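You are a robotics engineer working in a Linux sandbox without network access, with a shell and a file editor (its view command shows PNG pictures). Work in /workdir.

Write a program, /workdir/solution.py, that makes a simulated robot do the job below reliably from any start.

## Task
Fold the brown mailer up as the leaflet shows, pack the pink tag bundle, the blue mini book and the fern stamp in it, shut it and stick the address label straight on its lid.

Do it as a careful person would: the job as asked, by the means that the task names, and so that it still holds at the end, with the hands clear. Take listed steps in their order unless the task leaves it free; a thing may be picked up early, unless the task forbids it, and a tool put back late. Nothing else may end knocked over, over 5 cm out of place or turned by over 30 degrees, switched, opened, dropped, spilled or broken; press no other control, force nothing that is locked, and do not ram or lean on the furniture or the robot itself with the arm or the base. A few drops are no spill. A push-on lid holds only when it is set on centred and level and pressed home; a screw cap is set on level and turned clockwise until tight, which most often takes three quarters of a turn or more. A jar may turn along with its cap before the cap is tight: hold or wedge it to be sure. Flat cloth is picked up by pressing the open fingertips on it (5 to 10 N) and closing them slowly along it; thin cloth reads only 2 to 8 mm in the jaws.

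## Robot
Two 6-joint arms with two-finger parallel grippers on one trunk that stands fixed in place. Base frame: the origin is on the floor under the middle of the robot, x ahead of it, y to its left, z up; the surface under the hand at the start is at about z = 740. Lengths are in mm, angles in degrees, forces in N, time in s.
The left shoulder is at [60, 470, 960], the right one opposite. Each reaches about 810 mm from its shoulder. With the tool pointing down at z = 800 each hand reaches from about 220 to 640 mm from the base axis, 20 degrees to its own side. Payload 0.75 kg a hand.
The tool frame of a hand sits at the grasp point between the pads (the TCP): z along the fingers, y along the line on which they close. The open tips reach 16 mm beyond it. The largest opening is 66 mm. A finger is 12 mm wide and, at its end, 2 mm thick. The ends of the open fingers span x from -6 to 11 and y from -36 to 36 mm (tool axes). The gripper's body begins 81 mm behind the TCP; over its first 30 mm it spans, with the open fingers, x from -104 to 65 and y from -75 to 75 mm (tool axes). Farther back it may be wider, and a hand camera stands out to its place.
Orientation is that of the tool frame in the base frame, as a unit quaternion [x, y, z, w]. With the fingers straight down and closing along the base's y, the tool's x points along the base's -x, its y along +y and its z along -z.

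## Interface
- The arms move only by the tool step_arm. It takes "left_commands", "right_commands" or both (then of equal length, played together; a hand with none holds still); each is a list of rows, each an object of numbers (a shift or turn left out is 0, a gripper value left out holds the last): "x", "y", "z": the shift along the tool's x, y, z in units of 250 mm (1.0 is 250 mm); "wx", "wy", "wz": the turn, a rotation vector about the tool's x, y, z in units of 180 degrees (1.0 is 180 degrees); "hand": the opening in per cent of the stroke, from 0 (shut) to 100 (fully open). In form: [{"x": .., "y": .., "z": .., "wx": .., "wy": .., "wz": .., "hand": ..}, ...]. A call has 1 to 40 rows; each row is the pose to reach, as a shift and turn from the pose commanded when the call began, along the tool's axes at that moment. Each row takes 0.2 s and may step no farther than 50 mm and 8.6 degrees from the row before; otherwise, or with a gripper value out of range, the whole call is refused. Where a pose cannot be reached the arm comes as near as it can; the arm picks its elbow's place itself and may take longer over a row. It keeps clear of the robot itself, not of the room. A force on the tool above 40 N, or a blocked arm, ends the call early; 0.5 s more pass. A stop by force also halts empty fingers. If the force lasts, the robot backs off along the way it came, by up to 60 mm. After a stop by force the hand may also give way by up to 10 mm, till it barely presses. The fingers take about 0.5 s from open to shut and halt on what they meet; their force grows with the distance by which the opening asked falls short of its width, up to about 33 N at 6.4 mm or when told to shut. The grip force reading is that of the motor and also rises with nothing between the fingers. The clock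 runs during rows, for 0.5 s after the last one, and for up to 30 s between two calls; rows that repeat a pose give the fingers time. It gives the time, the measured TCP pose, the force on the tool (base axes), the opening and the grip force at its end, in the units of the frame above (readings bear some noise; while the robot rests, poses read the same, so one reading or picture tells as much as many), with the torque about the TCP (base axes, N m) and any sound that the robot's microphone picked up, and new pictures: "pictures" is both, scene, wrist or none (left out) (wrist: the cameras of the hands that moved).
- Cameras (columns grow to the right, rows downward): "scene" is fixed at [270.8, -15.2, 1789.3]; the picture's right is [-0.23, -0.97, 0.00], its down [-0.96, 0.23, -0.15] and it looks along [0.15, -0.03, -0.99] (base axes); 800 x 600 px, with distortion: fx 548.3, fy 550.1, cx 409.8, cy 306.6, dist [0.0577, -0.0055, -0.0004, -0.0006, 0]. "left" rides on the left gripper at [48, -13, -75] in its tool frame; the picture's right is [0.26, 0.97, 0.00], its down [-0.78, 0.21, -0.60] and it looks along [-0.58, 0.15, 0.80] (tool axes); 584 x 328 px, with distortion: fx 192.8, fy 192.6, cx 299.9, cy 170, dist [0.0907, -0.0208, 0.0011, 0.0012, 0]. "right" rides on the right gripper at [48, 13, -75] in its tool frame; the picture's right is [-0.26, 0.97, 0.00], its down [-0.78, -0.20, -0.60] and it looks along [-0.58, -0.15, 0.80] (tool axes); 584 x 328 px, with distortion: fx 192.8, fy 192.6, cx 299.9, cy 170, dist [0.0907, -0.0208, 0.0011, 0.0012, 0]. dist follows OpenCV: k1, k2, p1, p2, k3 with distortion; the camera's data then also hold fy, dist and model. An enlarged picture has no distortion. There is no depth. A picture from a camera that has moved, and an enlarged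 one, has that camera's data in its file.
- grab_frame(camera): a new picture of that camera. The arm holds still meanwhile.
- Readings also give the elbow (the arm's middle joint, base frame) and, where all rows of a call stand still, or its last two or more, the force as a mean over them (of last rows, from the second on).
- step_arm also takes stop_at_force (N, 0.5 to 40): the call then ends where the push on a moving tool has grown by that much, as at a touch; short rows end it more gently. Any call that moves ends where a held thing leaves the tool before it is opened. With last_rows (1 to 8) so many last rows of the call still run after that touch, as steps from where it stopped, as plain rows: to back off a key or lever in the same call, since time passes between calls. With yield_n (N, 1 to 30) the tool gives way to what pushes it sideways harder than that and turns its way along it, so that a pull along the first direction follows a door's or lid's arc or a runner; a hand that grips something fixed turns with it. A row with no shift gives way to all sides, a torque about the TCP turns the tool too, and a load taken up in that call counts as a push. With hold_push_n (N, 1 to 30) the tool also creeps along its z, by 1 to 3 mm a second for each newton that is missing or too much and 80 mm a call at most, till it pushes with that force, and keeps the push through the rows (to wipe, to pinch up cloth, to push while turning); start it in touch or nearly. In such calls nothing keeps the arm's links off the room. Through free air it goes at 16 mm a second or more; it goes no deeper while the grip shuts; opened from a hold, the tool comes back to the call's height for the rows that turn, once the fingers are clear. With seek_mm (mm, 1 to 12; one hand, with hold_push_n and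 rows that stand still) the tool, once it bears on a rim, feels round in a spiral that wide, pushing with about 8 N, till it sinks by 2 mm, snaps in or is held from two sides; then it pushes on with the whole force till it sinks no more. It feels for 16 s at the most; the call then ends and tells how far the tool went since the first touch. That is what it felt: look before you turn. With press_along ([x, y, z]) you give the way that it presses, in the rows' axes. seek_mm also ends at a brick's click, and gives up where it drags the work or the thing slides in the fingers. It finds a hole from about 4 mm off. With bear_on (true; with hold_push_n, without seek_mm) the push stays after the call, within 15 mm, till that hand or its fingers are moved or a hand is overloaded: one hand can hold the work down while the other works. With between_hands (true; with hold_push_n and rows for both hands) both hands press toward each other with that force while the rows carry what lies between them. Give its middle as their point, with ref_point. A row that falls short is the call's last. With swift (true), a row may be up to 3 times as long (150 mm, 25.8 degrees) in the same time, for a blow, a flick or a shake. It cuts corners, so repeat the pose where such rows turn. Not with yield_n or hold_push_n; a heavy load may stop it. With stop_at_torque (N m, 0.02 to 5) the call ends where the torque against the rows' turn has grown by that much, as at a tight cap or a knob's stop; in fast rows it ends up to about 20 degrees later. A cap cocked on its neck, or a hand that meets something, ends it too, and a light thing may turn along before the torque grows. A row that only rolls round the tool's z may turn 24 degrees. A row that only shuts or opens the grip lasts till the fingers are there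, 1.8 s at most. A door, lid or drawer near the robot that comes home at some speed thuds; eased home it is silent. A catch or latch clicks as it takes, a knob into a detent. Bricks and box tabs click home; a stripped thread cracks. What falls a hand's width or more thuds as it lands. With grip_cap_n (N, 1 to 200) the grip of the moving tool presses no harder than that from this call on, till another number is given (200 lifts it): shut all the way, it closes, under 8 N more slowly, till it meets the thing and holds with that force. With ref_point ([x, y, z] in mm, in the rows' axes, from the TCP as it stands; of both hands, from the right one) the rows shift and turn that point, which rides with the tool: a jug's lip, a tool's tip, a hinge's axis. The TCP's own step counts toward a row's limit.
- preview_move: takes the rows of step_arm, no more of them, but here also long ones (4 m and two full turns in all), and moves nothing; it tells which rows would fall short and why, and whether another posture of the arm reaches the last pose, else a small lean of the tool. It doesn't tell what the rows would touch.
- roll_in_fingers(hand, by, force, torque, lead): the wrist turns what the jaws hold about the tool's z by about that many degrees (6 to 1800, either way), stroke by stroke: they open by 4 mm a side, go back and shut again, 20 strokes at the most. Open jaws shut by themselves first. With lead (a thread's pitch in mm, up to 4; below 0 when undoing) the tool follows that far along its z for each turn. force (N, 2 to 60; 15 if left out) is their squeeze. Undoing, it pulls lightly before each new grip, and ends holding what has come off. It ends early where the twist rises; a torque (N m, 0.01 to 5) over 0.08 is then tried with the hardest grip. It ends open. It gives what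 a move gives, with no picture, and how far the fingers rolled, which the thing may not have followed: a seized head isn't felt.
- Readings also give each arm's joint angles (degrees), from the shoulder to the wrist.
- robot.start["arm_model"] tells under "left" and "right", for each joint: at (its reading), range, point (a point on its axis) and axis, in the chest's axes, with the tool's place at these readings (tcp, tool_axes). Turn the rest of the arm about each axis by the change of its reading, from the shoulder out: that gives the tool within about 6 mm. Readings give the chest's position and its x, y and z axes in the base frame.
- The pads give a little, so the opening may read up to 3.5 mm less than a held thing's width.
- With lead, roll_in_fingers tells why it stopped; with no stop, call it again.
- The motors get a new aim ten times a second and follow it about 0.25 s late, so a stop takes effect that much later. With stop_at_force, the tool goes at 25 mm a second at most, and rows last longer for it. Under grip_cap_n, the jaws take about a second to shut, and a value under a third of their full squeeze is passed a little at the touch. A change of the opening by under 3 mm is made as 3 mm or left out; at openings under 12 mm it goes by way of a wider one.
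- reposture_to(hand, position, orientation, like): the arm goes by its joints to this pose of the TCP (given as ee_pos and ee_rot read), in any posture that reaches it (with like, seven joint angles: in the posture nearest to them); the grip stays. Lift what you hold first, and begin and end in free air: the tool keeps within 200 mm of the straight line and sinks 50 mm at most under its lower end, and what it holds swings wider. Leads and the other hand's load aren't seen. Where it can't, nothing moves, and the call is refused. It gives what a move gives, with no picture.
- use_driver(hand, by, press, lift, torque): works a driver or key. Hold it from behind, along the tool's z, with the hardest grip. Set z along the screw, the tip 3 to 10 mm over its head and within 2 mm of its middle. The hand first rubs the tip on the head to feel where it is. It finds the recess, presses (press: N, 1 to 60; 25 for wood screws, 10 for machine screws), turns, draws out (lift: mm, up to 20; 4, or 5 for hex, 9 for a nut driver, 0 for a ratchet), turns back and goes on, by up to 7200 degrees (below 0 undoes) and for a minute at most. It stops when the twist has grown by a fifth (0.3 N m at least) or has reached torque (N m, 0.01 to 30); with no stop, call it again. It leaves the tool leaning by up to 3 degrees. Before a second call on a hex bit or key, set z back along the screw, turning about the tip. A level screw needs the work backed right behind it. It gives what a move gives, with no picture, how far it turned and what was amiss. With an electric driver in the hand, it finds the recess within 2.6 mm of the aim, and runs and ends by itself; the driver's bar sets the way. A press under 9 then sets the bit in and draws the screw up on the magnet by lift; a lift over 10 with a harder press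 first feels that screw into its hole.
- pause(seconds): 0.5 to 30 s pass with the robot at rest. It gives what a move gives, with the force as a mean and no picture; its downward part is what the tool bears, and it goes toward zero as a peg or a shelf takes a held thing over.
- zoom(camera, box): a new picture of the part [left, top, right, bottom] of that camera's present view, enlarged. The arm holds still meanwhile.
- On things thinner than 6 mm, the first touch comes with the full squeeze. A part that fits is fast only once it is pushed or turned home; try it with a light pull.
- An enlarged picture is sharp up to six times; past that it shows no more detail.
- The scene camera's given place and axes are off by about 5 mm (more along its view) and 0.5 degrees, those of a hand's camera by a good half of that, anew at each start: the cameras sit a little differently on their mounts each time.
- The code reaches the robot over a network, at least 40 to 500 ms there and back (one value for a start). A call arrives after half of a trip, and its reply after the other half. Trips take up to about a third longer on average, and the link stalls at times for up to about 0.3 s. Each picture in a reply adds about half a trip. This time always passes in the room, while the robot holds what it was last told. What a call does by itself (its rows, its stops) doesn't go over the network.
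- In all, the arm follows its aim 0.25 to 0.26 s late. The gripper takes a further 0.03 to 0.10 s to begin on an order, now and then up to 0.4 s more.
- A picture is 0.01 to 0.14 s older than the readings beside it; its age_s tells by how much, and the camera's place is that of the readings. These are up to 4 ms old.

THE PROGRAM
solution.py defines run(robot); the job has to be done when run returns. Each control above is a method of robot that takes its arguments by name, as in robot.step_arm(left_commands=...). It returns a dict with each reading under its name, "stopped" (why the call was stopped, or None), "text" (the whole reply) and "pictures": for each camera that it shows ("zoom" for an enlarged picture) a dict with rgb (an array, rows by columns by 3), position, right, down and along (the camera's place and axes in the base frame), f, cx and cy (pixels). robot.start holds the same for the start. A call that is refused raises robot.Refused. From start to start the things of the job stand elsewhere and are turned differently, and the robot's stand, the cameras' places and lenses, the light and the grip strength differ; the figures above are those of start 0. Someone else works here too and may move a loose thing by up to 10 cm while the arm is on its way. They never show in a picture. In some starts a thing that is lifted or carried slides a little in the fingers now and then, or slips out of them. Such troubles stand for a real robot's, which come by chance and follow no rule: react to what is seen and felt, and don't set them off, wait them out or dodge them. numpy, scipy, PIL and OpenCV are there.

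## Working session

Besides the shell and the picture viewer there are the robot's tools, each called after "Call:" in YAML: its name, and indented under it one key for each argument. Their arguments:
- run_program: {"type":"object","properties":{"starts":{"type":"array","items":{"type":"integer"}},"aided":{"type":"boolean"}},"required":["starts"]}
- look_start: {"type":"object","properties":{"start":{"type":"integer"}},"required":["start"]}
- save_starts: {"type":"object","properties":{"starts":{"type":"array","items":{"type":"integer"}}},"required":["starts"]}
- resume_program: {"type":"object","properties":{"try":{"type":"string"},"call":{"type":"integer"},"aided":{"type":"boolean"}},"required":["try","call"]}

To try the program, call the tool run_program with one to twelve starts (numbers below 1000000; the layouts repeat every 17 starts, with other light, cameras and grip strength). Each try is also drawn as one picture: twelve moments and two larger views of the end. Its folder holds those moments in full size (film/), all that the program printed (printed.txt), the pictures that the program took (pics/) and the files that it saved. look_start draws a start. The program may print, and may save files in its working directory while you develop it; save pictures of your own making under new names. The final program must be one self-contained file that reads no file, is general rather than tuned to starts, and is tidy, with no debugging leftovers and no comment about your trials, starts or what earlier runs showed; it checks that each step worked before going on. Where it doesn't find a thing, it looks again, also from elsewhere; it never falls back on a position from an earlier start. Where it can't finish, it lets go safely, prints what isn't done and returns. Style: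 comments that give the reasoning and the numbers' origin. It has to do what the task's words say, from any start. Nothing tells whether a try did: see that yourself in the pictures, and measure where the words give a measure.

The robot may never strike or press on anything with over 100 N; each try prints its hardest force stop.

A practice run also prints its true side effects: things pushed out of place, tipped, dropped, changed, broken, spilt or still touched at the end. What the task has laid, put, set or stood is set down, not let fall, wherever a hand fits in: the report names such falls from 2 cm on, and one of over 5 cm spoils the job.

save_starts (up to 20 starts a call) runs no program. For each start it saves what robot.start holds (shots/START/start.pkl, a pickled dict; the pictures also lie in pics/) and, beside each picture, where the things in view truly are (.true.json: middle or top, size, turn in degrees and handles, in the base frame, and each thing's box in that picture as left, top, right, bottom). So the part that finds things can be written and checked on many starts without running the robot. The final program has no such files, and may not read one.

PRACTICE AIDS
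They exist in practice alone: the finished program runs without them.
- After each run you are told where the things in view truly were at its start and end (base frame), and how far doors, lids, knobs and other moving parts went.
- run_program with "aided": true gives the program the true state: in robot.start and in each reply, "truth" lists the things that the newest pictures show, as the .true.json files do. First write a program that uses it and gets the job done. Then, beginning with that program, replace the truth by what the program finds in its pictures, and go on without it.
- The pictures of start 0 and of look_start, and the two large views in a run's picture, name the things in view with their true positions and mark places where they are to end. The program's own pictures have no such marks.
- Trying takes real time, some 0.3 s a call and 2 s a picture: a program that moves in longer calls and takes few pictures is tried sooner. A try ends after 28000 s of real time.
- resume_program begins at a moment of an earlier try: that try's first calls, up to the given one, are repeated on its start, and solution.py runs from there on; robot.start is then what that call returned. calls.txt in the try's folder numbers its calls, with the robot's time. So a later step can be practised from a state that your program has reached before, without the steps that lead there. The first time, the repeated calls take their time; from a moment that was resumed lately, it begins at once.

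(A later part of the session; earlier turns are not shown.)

```bash
cd /workdir; cat p.sh; for s in 0 4 11; do echo == $s; grep -v '^$' runs/049_start$s/printed.txt | head -40; done; echo; head -60 runs/049_start0/trace.txt
```

```text
d=$(ls -d runs/${1}* | tail -1); echo $d; grep -v '^$' $d/printed.txt | cut -c1-${2:-260}
== 0
survey  @317,-25,-23.1 [ 3.5  0.8 -0.1] [ 0.   0.1  0.1  0.6 -1.6 -1.7] [-1.3 -0.2  0.   3.7 -0.   2.2]
73 find_item pink tag bundle (array([480., 287., 748.]), -85) None
74 find_item blue mini book (array([571., 329., 748.]), -153) None
75 find_item fern stamp (array([397., 275., 748.]), 42) None
76 find_label address label (array([ 498., -373.,  815.]), 19) None
95 118s slide<fold_box:  @390,-15,-5.1
111 145s slide<fold_box:  @397,-20,-1.1
119 156s moved<hold<hook:  @397,-20,-1.1
135 191s hook<raise_front<fold_box:  @394,-20,-1.1
143 202s moved<hold<hook:  @394,-20,-1.1
161 239s hook<raise_front<fold_box:  @392,-21,-1.1
168 249s moved<hold<hook:  @392,-20,-1.1
184 284s hook<raise_front<fold_box: F=2 @389,-20,-2.1
190 293s moved<hold<hook: F=3 @389,-20,-2.1
208 330s hook<raise_front<fold_box: F=21 @390,-19,-2.1
215 340s moved<hold<raise_front: F=21 @391,-19,-2.1
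232 386s raise_front<fold_box: F=81 @394,-18,-5.1
248 415s slide<fold_box: F=80 @335,-11,-0.1
264 441s slide<fold_box: F=81 @324,-12,-0.1
269 450s moved<hold<hook: F=81? @324,-12,-0.1
290 485s hook<raise_back<fold_box: F=80 wL=10? @321,-5,-0.1
298 497s moved<hold<raise_back: F=81 wL=10? @321,-5,-0.1
327 572s raise_back<fold_box: F=81 B=82 BeL=-3 wL=4 BeR=-3 @284,-0,-13.1
  NOTE 330 right hand out of reach, approached as far as the arm can: row 12 (row 12: the arm would meet the robot's body; short by 21.0 mm and 0.0 degrees)
344 602s slide<fold_box: F=78 B=75 BeL=-3 wL=4 BeR=-4 @289,-15,-13.1
  NOTE 347 right hand out of reach, approached as far as the arm can: row 13 (row 13: the arm would meet the robot's body; short by 14.0 mm and 1.0 degrees)
  NOTE 348 right hand out of reach, approached as far as the arm can: row 1 (row 1: the arm would meet the robot's body; short by 11.0 mm and 1.0 degrees)
  NOTE 351 right hand out of reach, approached as far as the arm can: row 4 (row 4: the arm would meet the robot's body; short by 4.0 mm and 0.0 degrees)
360 629s slide<fold_box: F=79 B=72 BeL=-3 wL=4 BeR=-4 @290,-11,-13.1
  NOTE 363 right hand out of reach, approached as far as the arm can: row 13 (row 13: the arm would meet the robot's body; short by 16.0 mm and 1.0 degrees)
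  NOTE 364 right hand out of reach, approached as far as the arm can: row 1 (row 1: the arm would meet the robot's body; short by 6.0 mm and 1.0 degrees)
  NOTE 367 right hand out of reach, approached as far as the arm can: row 3 (row 3: the arm would meet the robot's body; short by 3.0 mm and 0.0 degrees)
377 657s slide<fold_box: F=79 B=72 BeL=-3 wL=4 BeR=-4 @290,-11,-13.1
  NOTE 380 right hand out of reach, approached as far as the arm can: row 13 (row 13: the arm would meet the robot's body; short by 15.0 mm and 1.0 degrees)
  NOTE 381 right hand out of reach, approached as far as the arm can: row 1 (row 1: the arm would meet the robot's body; short by 8.0 mm and 1.0 degrees)
  NOTE 384 right hand out of reach, approached as far as the arm can: row 4 (row 4: the arm would meet the robot's body; short by 4.0 mm and 0.0 degrees)
394 685s slide<fold_box: F=81 B=73 lid=-3 BeL=-3? wL=4 BeR=-4 @290,-16,-12.1
  NOTE 397 right hand out of reach, approached as far as the arm can: row 13 (row 13: the arm would meet the robot's body; short by 16.0 mm and 1.0 degrees)
  NOTE 398 right hand out of reach, approached as far as the arm can: row 1 (row 1: the arm would meet the robot's body; short by 7.0 mm and 1.0 degrees)
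  NOTE 401 right hand out of reach, approached as far as the arm can: row 3 (row 3: the arm would meet the robot's body; short by 3.0 mm and 0.0 degrees)
== 4
survey  @298,-64,12.3 [-2.7 -1.4 -0.7] [ 1.6  0.3 -0.5 -2.  -1.   0.6] [-2.3 -0.2  0.2  4.4  2.5 -0.9]
73 find_item pink tag bundle (array([425., 303., 748.]), -70) None
74 find_item blue mini book (array([548., 283., 748.]), 20) None
75 find_item fern stamp (array([308., 276., 748.]), -54) None
76 find_label address label (array([ 355., -448.,  815.]), -23) None
91 120s slide<fold_box:  @388,-25,3.3
107 148s slide<fold_box:  @396,-17,0.3
114 159s moved<hold<hook:  @396,-17,0.3
132 197s hook<raise_front<fold_box:  @394,-19,1.3
140 209s moved<hold<hook:  @394,-19,1.3
156 245s hook<raise_front<fold_box:  @392,-20,1.3
164 257s moved<hold<hook:  @392,-20,1.3
181 294s hook<raise_front<fold_box:  @392,-20,0.3
189 306s moved<hold<hook:  @392,-20,0.3
206 344s hook<raise_front<fold_box: F=11 @384,-21,1.3
214 355s moved<hold<raise_front: F=11 @384,-21,1.3
231 403s raise_front<fold_box: F=80 @390,-19,-2.7
248 434s slide<fold_box: F=80 @333,-22,0.3
265 462s slide<fold_box: F=80 @323,-22,0.3
270 472s moved<hold<hook: F=80? @323,-22,0.3
291 508s hook<raise_back<fold_box: F=80 wL=10? @319,-15,0.3
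298 524s moved<hold<raise_back: F=80 wL=10? @319,-15,0.3
328 603s raise_back<fold_box: F=81 B=83 wL=6 @279,-11,-14.7
  NOTE 331 right hand out of reach, approached as far as the arm can: row 10 (row 10: the arm would meet the robot's body; short by 3.0 mm and 0.0 degrees)
344 639s slide<fold_box: F=79 B=74 lid=-2 wL=6 @315,-25,-3.7
358 670s slide<fold_box: F=79 B=74 lid=-3 wL=6 @322,-21,0.3
366 681s moved<hold<fold_ear: F=79 B=74 wL=6 @322,-21,0.3
375 703s nudge_ear<fold_ear<fold_box: F=79 B=72 BeL=61 wL=6? @322,-21,0.3
391 753s fold_ear<fold_box: F=79 B=83 BeL=83 wL=6? @321,-20,0.3
411 809s fold_ear<fold_box: F=81 B=83 FeL=85 BeL=83? wL=6? @318,-16,0.3
418 820s moved<hold<fold_ear: F=81 B=84 FeL=85 BeL=83 wL=6? @318,-16,0.3
431 849s nudge_ear<fold_ear<fold_box: F=81 B=74 FeL=85 BeL=83 BeR=61 @316,-17,-0.7
450 901s fold_ear<fold_box: F=81 B=83 FeL=85 BeL=83 BeR=86 @316,-17,-0.7
463 950s fold_ear<fold_box: F=81 B=83 FeL=85 BeL=83 FeR=86 BeR=86? @317,-18,-0.7
480 989s slide<fold_box: F=81 B=81 lid=-2 FeL=85? BeL=83? FeR=86 BeR=86 @323,-63,1.3
486 998s moved<hold<hook: F=81 B=81 FeL=85 BeL=83 FeR=86 BeR=86 @324,-63,1.3
504 1033s hook<build_side<fold_box: F=83 B=80 FeL=85? BeL=83? FeR=86 BeR=86 @321,-56,0.3
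512 1045s moved<hold<hook: F=81 B=80 FeL=85 BeL=83 FeR=86 BeR=86 @321,-56,0.3
530 1079s hook<build_side<fold_box: F=81 B=79 lid=-2 FeL=85? BeL=83? oL=2 FeR=86 BeR=86 @319,-46,0.3
538 1091s moved<hold<hook: F=81 B=78 FeL=85 BeL=83 oL=2? FeR=86 BeR=86 @319,-46,0.3
== 11
survey  @287,-7,-0.8 [-2.   1.3  0.2] [ 1.5  0.4 -0.4 -3.4  0.  -0.9] [-0.1  0.   0.3  0.2 -0.   2.4]
73 find_item pink tag bundle (array([394., 360., 748.]), -95) None
74 find_item blue mini book (array([515., 407., 748.]), 115) None
75 find_item fern stamp (array([314., 385., 748.]), 22) None
76 find_label address label (array([ 414., -285.,  815.]), -3) None
92 109s slide<fold_box:  @387,34,0.2
111 138s slide<fold_box:  @398,39,-0.8
119 149s moved<hold<hook:  @399,39,-0.8
136 184s hook<raise_front<fold_box: F=14 @396,38,0.2
141 192s moved<hold<raise_front: F=14 @396,38,0.2
159 239s raise_front<fold_box: F=83 @399,40,-1.8
178 271s slide<fold_box: F=82 @335,24,-1.8
193 295s slide<fold_box: F=83 @323,24,0.2
201 306s moved<hold<hook: F=83? @323,24,0.2
220 340s hook<raise_back<fold_box: F=83 wL=10? @319,31,0.2
227 350s moved<hold<raise_back: F=82 wL=10? @320,32,0.2
258 425s raise_back<fold_box: F=83 B=87 wL=7 BeR=-13 @289,34,-18.8
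  NOTE 261 right hand out of reach, approached as far as the arm can: row 13 (row 13: the arm would meet the robot's body; short by 21.0 mm and 0.0 degrees)
276 456s slide<fold_box: F=83 B=79 lid=-2 wL=7 BeR=-13 @293,51,-12.8
  NOTE 280 right hand out of reach, approached as far as the arm can: row 3 (row 3: the arm would meet the robot's body; short by 3.0 mm and 0.0 degrees)
290 481s slide<fold_box: F=83 B=76 BeL=-13 wL=7 BeR=-13 @293,57,-11.8
304 507s slide<fold_box: F=83 B=75 BeL=-13 wL=7 BeR=-13? @313,54,-2.8
320 532s slide<fold_box: F=83 B=76 BeL=-13 wL=7 BeR=-13? @322,56,-0.8
325 541s moved<hold<fold_ear: F=82 B=76 BeL=-13? wL=7 BeR=-13 @322,56,-0.8
337 564s nudge_ear<fold_ear<fold_box: F=82 B=74 BeL=61 wL=7? BeR=-13 @321,55,-0.8
359 616s fold_ear<fold_box: F=82 B=87 lid=-2 BeL=85 wL=7? BeR=-13 @322,56,-0.8
378 669s fold_ear<fold_box: F=83 B=87 lid=-2 FeL=83 BeL=85? wL=7? BeR=-13 @320,57,-0.8
385 679s moved<hold<fold_ear: F=83 B=85 lid=-2? FeL=83 BeL=85 wL=7? BeR=-13 @320,57,-0.8
395 705s nudge_ear<fold_ear<fold_box: F=83 B=78 lid=-2 FeL=83 BeL=85 wL=3 BeR=62 @319,57,-0.8
414 753s fold_ear<fold_box: F=83 B=86 lid=-2 FeL=83 BeL=85 BeR=76 @318,56,-0.8
431 804s fold_ear<fold_box: F=84 B=86 lid=-2 FeL=83 BeL=85 FeR=86 BeR=76? @319,56,-0.8
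437 814s moved<hold<hook: F=84 B=86 lid=-2? FeL=83 BeL=85 FeR=86 BeR=76 @319,56,-0.8
454 849s hook<build_side<fold_box: F=85 B=85 lid=-2 FeL=83 BeL=85 tL=9 FeR=86? BeR=76? @318,62,-0.8
462 860s moved<hold<build_side: F=84 B=85 FeL=83 BeL=85 tL=9? FeR=86 BeR=76 @319,63,-0.8
481 892s curl_strip<build_side<fold_box: F=82 B=84 lid=-2 FeL=83 BeL=85 oL=50? tL=5? iL=20? FeR=86 BeR=76 @318,66,-0.8
  FAILED at 483 build_side:1287>roll_strip:1258>move:1727>move:493>plan:486
the left hand cannot reach [309. 138. 813.]; letting go and looking again
497 916s fold_box: F=83 B=86 lid=-4 FeL=83 BeL=85 oL=49 tL=11 iL=3 FeR=86? BeR=76? @318,66,-0.8
505 927s moved<hold<build_side: F=82 B=84 FeL=83 BeL=85 oL=49? tL=11? iL=3? FeR=86 BeR=76 @318,66,-0.8
  FAILED at 507 build_side:1287>roll_strip:1258>move:1727>move:493>plan:486

70 watch:893 l tip [-113.  273.  233.] miss [-0.4  0.3 -2.3] F [0. 1. 1.] w 66.1
72 watch:893 r tip [ 117. -266.  234.] miss [ 0.1 -0.1 -1. ] F [ 1. -1.  3.] w 66.1
79 press:920 l tip [ 98. 115.  14.] miss [ 0.4 -1.2  0.3] F [-5.  3.  2.] w 0.0 | r tip [  98. -116.   12.] miss [-0.  -0.3 -0.9] F [1. 2. 2.] w 0.0
80 settle:559 l tip [ 98. 114.  14.] miss [-0.4 -1.6 -0.2] F [ 8. -4. -4.] w 0.0
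81 settle:559 l tip [ 98. 117.  15.] miss [0.5 1.1 0.9] F [ 7. -3. -5.] w 0.0 | r tip [  96. -118.   11.] miss [-2.2 -2.1 -2.4] F [ 1.  2. -4.] w 0.0
82 settle:559 l tip [ 98. 116.  15.] miss [0.  0.1 1.3] F [-5.  2.  2.] w 0.0 | r tip [  96. -118.   11.] miss [-2.2 -2.1 -1.8] F [ 1.  1. -4.] w 0.0
83 press:922 l tip [ 99. 116.   5.] miss [ 1.   0.1 -0.2] F [-5.  1.  6.] w 0.0 | r tip [  97. -116.    5.] miss [-1.4 -0.   0.5] F [-0. -2. 12.] w 0.0
84 once:1014 l tip [121. 193.   4.] miss [ 2.2 12.9 -0.4] F [ 5. -3. -2.] w 0.0 | r tip [208. -34.   5.] miss [ 1.1 -0.   1.4] F [-5. -8.  8.] w 0.0
85 once:1019 l tip [123. 192.   4.] miss [ 6.9 24.7 -0.5] F [-7.  5.  8.] w 0.0 | r tip [209. -35.   5.] miss [ 2.6 -0.3  1.4] F [-2.  2.  7.] w 0.0
86 once:1019 l tip [123. 192.   4.] miss [11.9 36.6 -0.7] F [1. 5. 9.] w 0.0 | r tip [208. -35.   5.] miss [ 3.9 -0.5  1.1] F [3. 4. 9.] w 0.0
87 once:1019 l tip [121. 180.   5.] miss [14.5 36.4  0.7] F [3. 5. 8.] w 0.0 | r tip [208. -35.   5.] miss [ 5.2 -0.6  1.1] F [3. 3. 9.] w 0.0
88 once:1021 l tip [-78. 288. 234.] miss [-0.5 -3.8 -1.5] F [ 4. -4.  0.] w 0.0 | r tip [ -77. -290.  234.] miss [ 0.1 -0.1 -0.8] F [4. 3. 1.] w 0.0
90 watch:893 l tip [-78. 292. 234.] miss [-1.4 -0.2 -1.4] F [ 1. -1.  2.] w 65.7
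92 watch:893 r tip [ -78. -290.  234.] miss [-0.9 -0.  -1.3] F [ 1. -1.  2.] w 65.7
98 press:920 l tip [ 98. 115.  15.] miss [-0.4 -1.1  1.2] F [-5.  4.  3.] w 0.0 | r tip [  96. -115.   13.] miss [-1.8  1.  -1. ] F [-4. -5.  2.] w 0.0
99 settle:559 l tip [ 98. 116.  14.] miss [ 0.4 -0.4 -0.1] F [ 0. -0.  2.] w 0.0 | r tip [  98. -114.   14.] miss [-0.1  2.2 -0.1] F [ 4.  6. -4.] w 0.0
100 settle:559 r tip [ 100. -117.   15.] miss [ 2.1 -1.2  1.4] F [ 5.  5. -3.] w 0.0
101 settle:559 r tip [  99. -117.   14.] miss [ 0.8 -0.8  0.5] F [-4. -3.  2.] w 0.0
102 press:922 l tip [ 99. 116.   4.] miss [ 0.8  0.2 -0.5] F [-6.  4.  7.] w 0.0 | r tip [  99. -115.    6.] miss [0.8 1.2 1.3] F [-1. -2.  5.] w 0.0
103 once:1014 l tip [ 96. 119.   5.] miss [0.2 0.3 0.3] F [ 6. -5.  1.] w 0.0 | r tip [ 118. -111.    7.] miss [1.1 0.2 2. ] F [-7. -3.  6.] w 0.0
104 once:1021 l tip [-77. 291. 234.] miss [-0.2 -0.7 -1.2] F [ 3. -5. -0.] w 0.0 | r tip [ -77. -291.  234.] miss [-0.3 -1.2 -1.1] F [3. 3. 2.] w 0.0
106 watch:893 l tip [-77. 292. 234.] miss [-0.2  0.4 -1.2] F [ 1. -2. -0.] w 65.7
108 watch:893 r tip [ -78. -290.  234.] miss [-1.2  0.3 -1.4] F [-1. -0.  2.] w 65.7
113 press:920 r tip [36. 28. 10.] miss [-1.9  0.1 -0.9] F [-5. -4.  3.] w 0.0
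114 settle:559 r tip [38. 30. 11.] miss [-0.5  1.7  0.2] F [-6. -6.  3.] w 0.0
115 settle:559 r tip [40. 28. 11.] miss [1.5 0.1 0.3] F [-5. -5.  3.] w 0.0
116 settle:559 r tip [38. 27. 11.] miss [ 0.  -1.1 -0.4] F [2. 2. 1.] w 0.0
117 press:922 r tip [40. 29.  3.] miss [2.  0.6 0.7] F [-3. -2.  9.] w 0.0
121 hook:1051 l tip [-106.   30.   12.] miss [0.2 1.7 0.4] F [ 0. -1.  2.] w 65.7
122 settle:559 l tip [-107.   28.   12.] miss [-0.4 -0.3 -0.4] F [-2.  5.  2.] w 65.7
123 hook:1053 l tip [-107.   27.    2.] miss [-1.2 -1.2 -1.8] F [-1.  5.  5.] w 65.7
124 hook:1057 r tip [18. 33.  2.] miss [-13.9   4.7   0.5] F [4. 1. 8.] w 0.0 | l tip [-106.   26.    3.] miss [-0.1 -1.6 -1.1] F [-8.  2.  6.] w 66.1
125 hook:1063 l tip [-68.  37.  55.] miss [13.8  8.6 -3.3] F [-0. -1. -4.] w 65.7 | r tip [17. 31.  2.] miss [-14.8   3.   -0. ] F [ 2.  0. 10.] w 0.0
126 hook:1066 l tip [-117.   26.  104.] miss [-0.6 -2.3 -0.1] F [ 0. -1. -4.] w 65.7 | r tip [17. 30.  3.] miss [-0.  -1.   0.8] F [6. 6. 4.] w 0.0
127 leave:837 l tip [-83. 289. 235.] miss [-1.1 -0.3 -0. ] F [ 4. -4.  0.] w 65.7
128 leave:837 r tip [ -71. -291.  235.] miss [0.3 0.7 0.1] F [5. 2. 0.] w 0.0
130 watch:893 l tip [-83. 288. 234.] miss [-1.2 -0.6 -0.9] F [ 1. -1.  2.] w 65.7
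132 watch:893 r tip [ -71. -292.  234.] miss [ 0.1 -0.4 -1.5] F [3. 0. 0.] w 65.7
137 press:920 r tip [36. 28. 10.] miss [-1.9 -0.1 -1.1] F [-5. -6.  3.] w 0.0
138 settle:559 r tip [38. 30. 11.] miss [ 0.5  1.6 -0.5] F [-5. -5.  2.] w 0.0
139 settle:559 r tip [41. 28. 11.] miss [ 2.8 -0.1  0.2] F [ 4.  5. -4.] w 0.0
140 settle:559 r tip [40. 26. 11.] miss [ 2.1 -1.6  0.4] F [ 6.  6. -5.] w 0.0
141 press:922 r tip [39. 29.  2.] miss [0.7 1.  0.3] F [-4. -4.  8.] w 0.0
145 hook:1051 l tip [-107.   29.   12.] miss [-0.3  1.2 -0.4] F [0. 0. 3.] w 65.7
146 settle:559 l tip [-107.   27.   13.] miss [-0.9 -1.1  0.8] F [-3.  6.  2.] w 65.7
147 settle:559 l tip [-107.   30.    9.] miss [-1.1  1.9 -3.1] F [-0.  2.  2.] w 65.7
148 settle:559 l tip [-108.   31.    8.] miss [-1.5  3.  -4. ] F [-1.  4.  1.] w 65.7
149 hook:1053 l tip [-108.   31.    2.] miss [-1.5  3.1 -2.1] F [-0.  2.  9.] w 65.7
150 hook:1057 r tip [17. 32.  3.] miss [-15.3   3.8   0.9] F [5. 3. 8.] w 0.0 | l tip [-107.   30.    3.] miss [-1.1  2.  -1.4] F [-8. -2. 10.] w 66.1
151 hook:1063 l tip [-67.  38.  55.] miss [14.8  9.8 -2.5] F [-0. -1. -4.] w 65.7 | r tip [16. 31.  3.] miss [-15.7   3.3   0.7] F [-1. -1. 10.] w 0.0
152 hook:1066 l tip [-116.   27.  105.] miss [-0.1 -1.   1.4] F [ 1. -1. -4.] w 65.7 | r tip [16. 30.  2.] miss [-0.7 -1.1 -0.6] F [5. 6. 4.] w 0.0
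153 leave:837 l tip [-80. 289. 236.] miss [-0.7 -0.2  1. ] F [ 4. -3.  0.] w 65.7
154 leave:837 r tip [ -68. -292.  236.] miss [ 0.1 -0.8  1.3] F [6. 2. 1.] w 0.0
156 watch:893 l tip [-79. 289. 233.] miss [-0.5  0.4 -1.9] F [ 1. -2.  2.] w 65.7
158 watch:893 r tip [ -68. -291.  233.] miss [-0.3 -0.1 -1.6] F [2. 1. 1.] w 65.7
163 press:920 r tip [36. 27. 11.] miss [-2.5 -0.9  0.4] F [-5. -6.  2.] w 0.0
164 settle:559 r tip [37. 29. 10.] miss [-0.8  1.1 -0.7] F [-5. -5.  2.] w 0.0
165 settle:559 r tip [38. 28. 11.] miss [ 0.5 -0.1 -0.1] F [ 1. -0. -4.] w 0.0
166 press:922 r tip [41. 29.  3.] miss [3.5 1.2 1. ] F [-5. -6. 11.] w 0.0
170 hook:1051 l tip [-107.   29.   12.] miss [-0.7  1.4 -0.4] F [ 1. -1.  3.] w 65.7
```

```bash
cd /workdir; grep -n "def hook" -A42 lib1.py | head -110; grep -n "def front" -A22 lib1.py
```

```text
50:    def hook(s,arm,edge,d,rad,orient,top,spot,hold_orient,push=4.5,then=None):
51-        bot=s.bot; other=bot.arms[arm.sign>0]; err=lambda a=arm:a.pose()[0]-a.pose(a.aim)[0]; d0=d
52-        for attempt in range(6):
53-            R=s.aim(arm,*orient); d=s.along(arm,*d0,0); e=s.at(arm,*edge,0)-5*d; J=lambda p:jaw(p,R)
54-            s.hold(other,*spot,hold_orient and s.aim(other,*hold_orient),force=7); h=other.pose(other.aim)[0]
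55-            s.enter(arm,R,100,[(J(e),R)])
56-            bot.move({arm:[(J(e+90*Z),),(J(e+8*Z),)]}); bot.settle(arm)
57-            bot.move({arm:[(J(e),None,None,-5*Z),()]},step=3); e0=err()
58-            bot.move({other:[(None,None,None,-3*d-7*Z),(h-6*d,),(None,None,None,-(2+push)*d-9*Z),(),(None,None,None,-push*d-14*Z),()],arm:[(),(),(None,None,None,push*d-5*Z)]},step=1.5); e1=err()
59-            c=e+rad*d; out=lambda a:-d*cosd(a)+Z*sind(a)
60-            bot.move({arm:[(None,None,None,push*d+f*Z) for f in (-3,-2,-2,-2,-1,-1,0,1)]+[(J(c+.5*Z+(rad-.8)*out(a)),None,None,-push*out(a)) for a in range(3,top+1,3)]+[()],
61-                      other:[()]*8+[(None,None,None,-push*cosd(a)*d-14*Z) for a in range(3,top+1,3)]})
62-            ok=-err()@out(top)<12
63-            print('  hook',e0@s.M.R,e1@s.M.R,err()@s.M.R,err(other)@s.M.R); s.rep('hooked')
64-            if ok and then: return then(R)
65-            bot.move({arm:[(arm.pose()[0],None,None,NONE),(J(e-10*d+(rad*sind(top)+5)*Z),),(J(e-10*d+100*Z),)],other:[(other.pose()[0],None,None,-10*Z)]},step=12)
66-            s.leave(arm); s.unhold(other); s.look()
67-            if ok: return
68-        raise Failed('hook')
69-    def front(s,arm,other):
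70-        bot=s.bot
71-        s.hook(arm,(-134,28),(1,0),72.5,(0,83,-90),48,(38,22),(-90,55,-90))
72-        s.hold(other,40,60,s.aim(other,-90,55,-90))
73-        R=s.aim(arm,0,80,-90); d=s.along(arm,1,0,0)
74-        def P(a,r,off=0): return s.at(arm,-61.5-r*cosd(a)-off*sind(a),45,1.5+r*sind(a)-off*cosd(a))
75-        def Fo(a,r): return (1.5*(0.45*a+7)/r)*s.along(arm,sind(a),0,cosd(a))
76-        up=-R[:,2]
77-        bot.move({arm:[(jaw(P(19,80)+70*Z,R),R),(jaw(P(19,80)-12*up,R),)]})
78-        bot.move({arm:[(jaw(P(19,72)-12*up,R),None,None,d)]+[(jaw(P(a,72)-(12+(a-18)/8)*up,R),None,None,Fo(a,72)+d*max(0,1-a/90)) for a in range(24,85,6)]},step=6); s.rep('84',arm)
79-        bot.move({arm:[(jaw(P(a,55,2.5),R),None,None,Fo(a,55)) for a in list(range(95,141,9))+[144]]},step=10); s.rep('144',arm)
80-        bot.settle(arm); bot.link.pause(seconds=12); s.rep('dwell',arm)
81-        bot.move({arm:[(jaw(P(a,55,2.5),R),None,None,NONE) for a in range(135,69,-13)]},step=10)
82-        s.leave(arm,jaw(P(70,55,2.5),R)+70*Z); s.unhold(other); s.M.folds['front']=86; s.look('front up')
83-    def back(s,arm,other,lid=-30,top=159):
84-        bot=s.bot; n='wing '+'RL'[arm.sign>0]
85-        s.hook(arm,(200,145.2),(0,-1),63.5,(-90,68,-90),30,(200,20),None)
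86-        s.hold(other,-15,45,s.aim(other,-90,66))
87-        def grip(wall,lid,wing,opening=0,r=38):
88-            Rs,ts=s.M.copy({'back':wall,'lid':lid,n:wing}).frames(); i=NAMES.index(n)
89-            R=Rs[i]@pointing(-90*arm.sign,0,-90*arm.sign)
90-            return Rs[i]@vec(200,arm.sign*(81.7+r),1.5+0.33*opening-1.5*(opening>0))+ts[i],R,opening
91-        R=s.aim(arm,-90,42,-90); s.enter(arm,R,100,[grip(0,0,40),grip(70,0,0),grip(top,lid,0)]); J=lambda u,v,w:jaw(s.at(arm,u,v,w),R)
92-        bot.move({arm:[(J(200,160,70),),(J(200,155,8),)]}); bot.settle(arm)
69:    def front(s,arm,other):
70-        bot=s.bot
71-        s.hook(arm,(-134,28),(1,0),72.5,(0,83,-90),48,(38,22),(-90,55,-90))
72-        s.hold(other,40,60,s.aim(other,-90,55,-90))
73-        R=s.aim(arm,0,80,-90); d=s.along(arm,1,0,0)
74-        def P(a,r,off=0): return s.at(arm,-61.5-r*cosd(a)-off*sind(a),45,1.5+r*sind(a)-off*cosd(a))
75-        def Fo(a,r): return (1.5*(0.45*a+7)/r)*s.along(arm,sind(a),0,cosd(a))
76-        up=-R[:,2]
77-        bot.move({arm:[(jaw(P(19,80)+70*Z,R),R),(jaw(P(19,80)-12*up,R),)]})
78-        bot.move({arm:[(jaw(P(19,72)-12*up,R),None,None,d)]+[(jaw(P(a,72)-(12+(a-18)/8)*up,R),None,None,Fo(a,72)+d*max(0,1-a/90)) for a in range(24,85,6)]},step=6); s.rep('84',arm)
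79-        bot.move({arm:[(jaw(P(a,55,2.5),R),None,None,Fo(a,55)) for a in list(range(95,141,9))+[144]]},step=10); s.rep('144',arm)
80-        bot.settle(arm); bot.link.pause(seconds=12); s.rep('dwell',arm)
81-        bot.move({arm:[(jaw(P(a,55,2.5),R),None,None,NONE) for a in range(135,69,-13)]},step=10)
82-        s.leave(arm,jaw(P(70,55,2.5),R)+70*Z); s.unhold(other); s.M.folds['front']=86; s.look('front up')
83-    def back(s,arm,other,lid=-30,top=159):
84-        bot=s.bot; n='wing '+'RL'[arm.sign>0]
85-        s.hook(arm,(200,145.2),(0,-1),63.5,(-90,68,-90),30,(200,20),None)
86-        s.hold(other,-15,45,s.aim(other,-90,66))
87-        def grip(wall,lid,wing,opening=0,r=38):
88-            Rs,ts=s.M.copy({'back':wall,'lid':lid,n:wing}).frames(); i=NAMES.index(n)
89-            R=Rs[i]@pointing(-90*arm.sign,0,-90*arm.sign)
90-            return Rs[i]@vec(200,arm.sign*(81.7+r),1.5+0.33*opening-1.5*(opening>0))+ts[i],R,opening
91-        R=s.aim(arm,-90,42,-90); s.enter(arm,R,100,[grip(0,0,40),grip(70,0,0),grip(top,lid,0)]); J=lambda u,v,w:jaw(s.at(arm,u,v,w),R)
```

```bash
cd /workdir; for s in 0 4 9 11; do echo == $s; grep -E "hook:10(53|57|63)" runs/049_start$s/trace.txt | cut -d' ' -f1,3- | sed 's/ w [0-9.]*//g; s/tip //g; s/  */ /g; s/\[ /[/g' | awk '{printf "%s\n",$0}' | tail -n +1 | head -45; done 2>/dev/null | grep -v '^$' | head -130
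```

```text
== 0
123 l [-107. 27. 2.] miss [-1.2 -1.2 -1.8] F [-1. 5. 5.]
124 r [18. 33. 2.] miss [-13.9 4.7 0.5] F [4. 1. 8.] | l [-106. 26. 3.] miss [-0.1 -1.6 -1.1] F [-8. 2. 6.]
125 l [-68. 37. 55.] miss [13.8 8.6 -3.3] F [-0. -1. -4.] | r [17. 31. 2.] miss [-14.8 3. -0. ] F [2. 0. 10.]
149 l [-108. 31. 2.] miss [-1.5 3.1 -2.1] F [-0. 2. 9.]
150 r [17. 32. 3.] miss [-15.3 3.8 0.9] F [5. 3. 8.] | l [-107. 30. 3.] miss [-1.1 2. -1.4] F [-8. -2. 10.]
151 l [-67. 38. 55.] miss [14.8 9.8 -2.5] F [-0. -1. -4.] | r [16. 31. 3.] miss [-15.7 3.3 0.7] F [-1. -1. 10.]
172 l [-107. 29. 2.] miss [-0.3 1.3 -1.6] F [-4. 8. 8.]
173 r [21. 31. 2.] miss [-10.8 4.4 0.2] F [8. 3. 10.] | l [-106. 28. 3.] miss [0.5 -0.4 -0.9] F [-11. 7. 7.]
174 l [-68. 36. 55.] miss [13.9 8.1 -2.7] F [-1. 0. -4.] | r [21. 30. 2.] miss [-11.1 3.4 0.2] F [1. 0. 11.]
196 l [-106. 30. 2.] miss [0.6 1.9 -1.6] F [1. -0. 13.]
197 r [16. 32. 2.] miss [-15.5 4.3 0.2] F [4. 2. 8.] | l [-106. 29. 2.] miss [0.7 1.5 -1.7] F [-7. -3. 12.]
198 l [-76. 33. 54.] miss [5.4 4.5 -3.5] F [-4. 0. -5.] | r [17. 32. 3.] miss [-15. 3.5 0.6] F [0. -3. 11.]
275 l [197. 122. 11.] miss [-3. 2.8 -1.6] F [-9. 4. 12.]
276 r [192. -2. 6.] miss [-8. 12.2 1.2] F [-0. -6. 13.] | l [197. 121. 12.] miss [-2.5 1. -0.6] F [-4. 9. 11.]
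277 l [198. 113. 41.] miss [-1.9 2.2 -2.8] F [-2. 6. -3.] | r [192. -2. 6.] miss [-8.4 12. 1. ] F [0. -4. 15.]
== 4
120 l [-107. 31. 3.] miss [-0.9 2.6 -1.4] F [-0. 1. 10.]
121 r [20. 31. 1.] miss [-12.1 2.6 -0.5] F [6. 2. 8.] | l [-106. 30. 3.] miss [-0. 2. -0.8] F [-10. 3. 11.]
122 l [-66. 36. 56.] miss [15.9 8.1 -1.7] F [-0. 0. -2.] | r [19. 30. 2.] miss [-13.3 1.8 -0.2] F [0. -2. 11.]
144 l [-108. 28. 3.] miss [-1.5 0.2 -1.3] F [-3. 8. 8.]
145 r [20. 31. 1.] miss [-12.3 3.4 -0.5] F [5. 3. 9.] | l [-108. 28. 3.] miss [-1.3 -0.4 -1.5] F [-11. 4. 6.]
146 l [-65. 35. 57.] miss [16.9 7.3 -0.8] F [-1. -0. -4.] | r [19. 30. 2.] miss [-12.6 1.9 -0.1] F [4. 0. 11.]
169 l [-105. 27. 3.] miss [1.1 -0.6 -1.2] F [0. -1. 5.]
170 r [19. 31. 1.] miss [-13.5 3.4 -1. ] F [6. 1. 10.] | l [-105. 27. 3.] miss [1.5 -0.6 -1.4] F [-8. 2. 6.]
171 l [-66. 37. 55.] miss [16.2 9.2 -2.6] F [-0. -0. -3.] | r [18. 30. 1.] miss [-13.7 2.1 -0.9] F [3. 0. 13.]
194 l [-109. 30. 2.] miss [-2.3 2.1 -1.6] F [-3. 3. 11.]
195 r [20. 30. 1.] miss [-12.2 2.1 -1.1] F [6. 3. 8.] | l [-108. 29. 3.] miss [-2. 1.3 -1.1] F [-9. 1. 12.]
196 l [-65. 37. 56.] miss [16.3 8.8 -1.4] F [-1. -0. -4.] | r [19. 30. 1.] miss [-12.9 1.6 -0.5] F [1. -1. 9.]
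276 l [197. 121. 12.] miss [-3. 1.7 -0.1] F [-6. 4. 11.]
277 r [193. -4. 4.] miss [-7.2 9.9 -0.6] F [2. -2. 12.] | l [197. 121. 12.] miss [-3.2 1.4 -0.6] F [-7. 10. 11.]
278 l [198. 114. 40.] miss [-2. 3.6 -4.4] F [-1. 9. -2.] | r [193. -5. 4.] miss [-7.4 9.1 -0.6] F [3. -2. 14.]
492 l [-8. 218. 13.] miss [1.7 0.3 0.4] F [-1. 1. 7.]
493 r [-14. -41. 2.] miss [-1. 2.9 -0.8] F [-1. -7. 14.] | l [-8. 218. 13.] miss [2.2 0.5 0.5] F [-1. 8. 9.]
494 l [-11. 194. 65.] miss [-0.9 1.2 -1.2] F [1. 3. -5.] | r [-14. -41. 2.] miss [-0.8 3.2 -0.4] F [-1. -6. 15.]
518 l [-11. 222. 13.] miss [-1.4 3.7 0.2] F [-2. -2. 6.]
519 r [-17. -36. 2.] miss [-5. 8. -0.6] F [2. -2. 15.] | l [-11. 221. 12.] miss [-1.1 3.2 0. ] F [-1. 7. 10.]
520 l [-12. 195. 66.] miss [-2.2 1.6 -0.4] F [1. 3. -4.] | r [-17. -36. 2.] miss [-4.9 7.9 -0.3] F [-1. -2. 14.]
544 l [-10. 219. 13.] miss [-0.1 1.1 0.2] F [-2. 5. 12.]
545 r [-18. -36. 2.] miss [-6.3 8.4 -0.5] F [2. -3. 11.] | l [-10. 219. 13.] miss [0.5 0.7 0.5] F [0. 9. 14.]
546 l [-12. 192. 65.] miss [-1.7 -0.6 -1.5] F [1. 3. -3.] | r [-18. -36. 2.] miss [-6.1 7.8 -0.5] F [-0. -0. 14.]
570 l [-11. 220. 12.] miss [-1. 2.2 -0. ] F [-2. 5. 19.]
571 r [-15. -38. 2.] miss [-3.4 5.8 -0.7] F [2. -3. 15.] | l [-11. 219. 13.] miss [-1. 1.6 0.2] F [-2. 8. 14.]
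572 l [-14. 192. 65.] miss [-4.2 -1.1 -1.9] F [1. 3. -4.] | r [-16. -39. 2.] miss [-3.6 5.1 -0.3] F [-0. -2. 14.]
593 l [-13. 219. 12.] miss [-3. 1.5 -0.2] F [-2. 5. 15.]
594 r [-14. -38. 2.] miss [-2.4 5.8 -0.7] F [0. -6. 15.] | l [-12. 219. 13.] miss [-2.4 0.9 0.2] F [-3. 15. 22.]
595 l [-12. 193. 65.] miss [-2.5 -0.6 -1.7] F [1. 4. -4.] | r [-14. -38. 2.] miss [-2.4 5.7 -0.8] F [2. -1. 18.]
== 9
118 l [-108. 31. 3.] miss [-1.3 2.6 -1. ] F [-1. 3. 10.]
119 r [23. 29. 3.] miss [-8.9 1.9 1.1] F [5. 1. 9.] | l [-107. 31. 4.] miss [-0.6 2.5 -0.2] F [-8. 0. 12.]
120 l [-60. 40. 54.] miss [21.3 12.1 -3.7] F [-6. 10. 1.] | r [23. 28. 3.] miss [-9.5 0.9 1.1] F [3. 0. 12.]
140 l [-108. 30. 3.] miss [-1.9 1.8 -1. ] F [0. -0. 11.]
141 r [24. 28. 3.] miss [-6.8 1.3 0.9] F [9. 3. 8.] | l [-108. 30. 4.] miss [-1.3 2.1 -0.2] F [-7. 0. 13.]
142 l [-60. 40. 54.] miss [21.8 11.8 -4.2] F [-5. 10. 1.] | r [24. 27. 3.] miss [-7. 0.1 1. ] F [4. -0. 13.]
165 l [-108. 30. 3.] miss [-1.6 1.8 -1.1] F [0. 2. 10.]
166 r [23. 28. 3.] miss [-7.9 0.9 0.7] F [9. 4. 8.] | l [-108. 30. 4.] miss [-1.6 1.9 -0.4] F [-9. 4. 12.]
167 l [-61. 39. 54.] miss [20.5 10.5 -3.4] F [-5. 10. -0.] | r [23. 26. 3.] miss [-7.6 -0.5 0.8] F [3. -1. 13.]
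191 l [-105. 26. 4.] miss [1.5 -2.4 0.2] F [2. -6. 9.]
192 r [25. 29. 3.] miss [-6.8 2.1 1.5] F [5. 2. 9.] | l [-104. 27. 4.] miss [2.5 -1.2 0.3] F [-11. 6. 6.]
193 l [-60. 40. 54.] miss [21.8 12.4 -3.4] F [-6. 11. 1.] | r [25. 28. 3.] miss [-7.2 1.1 1.2] F [3. 2. 10.]
212 l [-107. 30. 4.] miss [-1.2 2.1 -0.4] F [1. 0. 10.]
213 r [24. 30. 3.] miss [-6.7 2.9 1.4] F [4. 1. 11.] | l [-107. 30. 4.] miss [-0.8 1.9 0.4] F [-8. 4. 12.]
214 l [-60. 40. 54.] miss [21.3 12. -3.9] F [-6. 10. 2.] | r [24. 29. 3.] miss [-7.3 2.5 1.3] F [3. -1. 12.]
237 l [-108. 30. 3.] miss [-1.7 2.2 -0.5] F [-1. 3. 10.]
238 r [24. 30. 3.] miss [-6.1 2. 1.2] F [8. 2. 11.] | l [-107. 30. 3.] miss [-1. 2.5 -0.9] F [-12. 7. 12.]
239 l [-80. 30. 52.] miss [1.3 2.4 -5.6] F [-9. 7. 1.] | r [23. 29. 3.] miss [-7.3 1. 1.2] F [5. 0. 12.]
== 11
124 l [-106. 31. 4.] miss [0.1 2.5 -0.5] F [-2. 4. 12.]
125 r [22. 29. 3.] miss [-9.1 1.4 0.7] F [8. 4. 9.] | l [-105. 31. 4.] miss [0.8 2.8 -0.4] F [-11. 2. 14.]
126 l [-67. 36. 57.] miss [15.1 7.9 -0.7] F [0. -0. -4.] | r [23. 29. 3.] miss [-8.2 0.9 0.7] F [5. -0. 9.]
205 l [200. 120. 12.] miss [0.4 0.2 -0.2] F [-6. 3. 8.]
206 r [194. -7. 5.] miss [-5.6 7.4 -0. ] F [2. -4. 13.] | l [201. 119. 13.] miss [1.2 -0.5 0.2] F [-0. 9. 7.]
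207 l [184. 88. 44.] miss [-16.2 -22.9 -0.4] F [2. -0. -4.] | r [194. -7. 4.] miss [-6. 7. -0.7] F [6. 1. 14.]
442 l [-11. 219. 13.] miss [-0.9 1.5 0.3] F [-7. 6. 20.]
443 r [-12. -42. 2.] miss [-0.2 1.7 -0.3] F [1. -5. 14.] | l [-11. 219. 13.] miss [-0.9 1.4 0.4] F [-6. 10. 19.]
444 l [-10. 193. 66.] miss [-0.4 0.3 -0.1] F [2. 4. -3.] | r [-12. -42. 3.] miss [-0.3 2.3 0.6] F [-1. -5. 15.]
```

```bash
cd /workdir; cat g.py; python3 - <<'E'
import pickle,glob
for f in sorted(glob.glob('runs/049_start4/look_0[5]*.pkl'))+sorted(glob.glob('runs/049_start11/look_04[56]*.pkl')):
    d=pickle.load(open(f,'rb'))
    print(f[-24:],d['where'],[s[0] for s in d['shots']],{k[13:]:v['now'] for k,v in d['truth'].items() if 'now' in v and 'left' in k and 'ear' not in k})
E
ls runs/049_start4/pics | tail -8
```

```text
# usage: g.py run pattern cols scale [start [end [step]]]
import sys,glob
from util import *
run=sorted(glob.glob('runs/'+(sys.argv[1] if sys.argv[1]!='last' else '')+'*'))[-1]
fs=sorted(glob.glob(f'{run}/pics/{sys.argv[2]}.png'))
a=[int(x) for x in sys.argv[5:]]+[None]*3
fs=fs[a[0]:a[1]:a[2]]
print(run,len(fs))
grid(fs,int(sys.argv[3]),'view/g.png',float(sys.argv[4]))
049_start4/look_0504.pkl hook<build_side<fold_box [104, 105, 106] {'left inner wall': 0.2, 'left lid wing': -0.5, 'left wall top': -0.1}
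049_start4/look_0512.pkl moved<hold<hook [107, 108] {}
049_start4/look_0530.pkl hook<build_side<fold_box [109, 110, 111] {'left inner wall': -0.1, 'left lid wing': -0.5, 'left wall top': -0.5}
049_start4/look_0538.pkl moved<hold<hook [112, 113] {}
049_start4/look_0556.pkl hook<build_side<fold_box [114, 115, 116] {'left lid wing': -0.5, 'left inner wall': -0.1, 'left wall top': -0.4}
049_start4/look_0564.pkl moved<hold<hook [117, 118] {}
049_start4/look_0582.pkl hook<build_side<fold_box [119, 120, 121] {'left lid wing': -0.5, 'left inner wall': 0.0, 'left wall top': -0.3}
049_start4/look_0589.pkl moved<hold<hook [122, 123] {}
49_start11/look_0454.pkl hook<build_side<fold_box [91, 92, 93] {'left lid wing': 0.9, 'left inner wall': -0.1, 'left wall top': 8.7, 'left outer wall': 0.0}
49_start11/look_0462.pkl moved<hold<build_side [94, 95] {}
685_zoom.json
685_zoom.png
686_scene.json
686_scene.png
687_left.json
687_left.png
688_right.json
688_right.png
```

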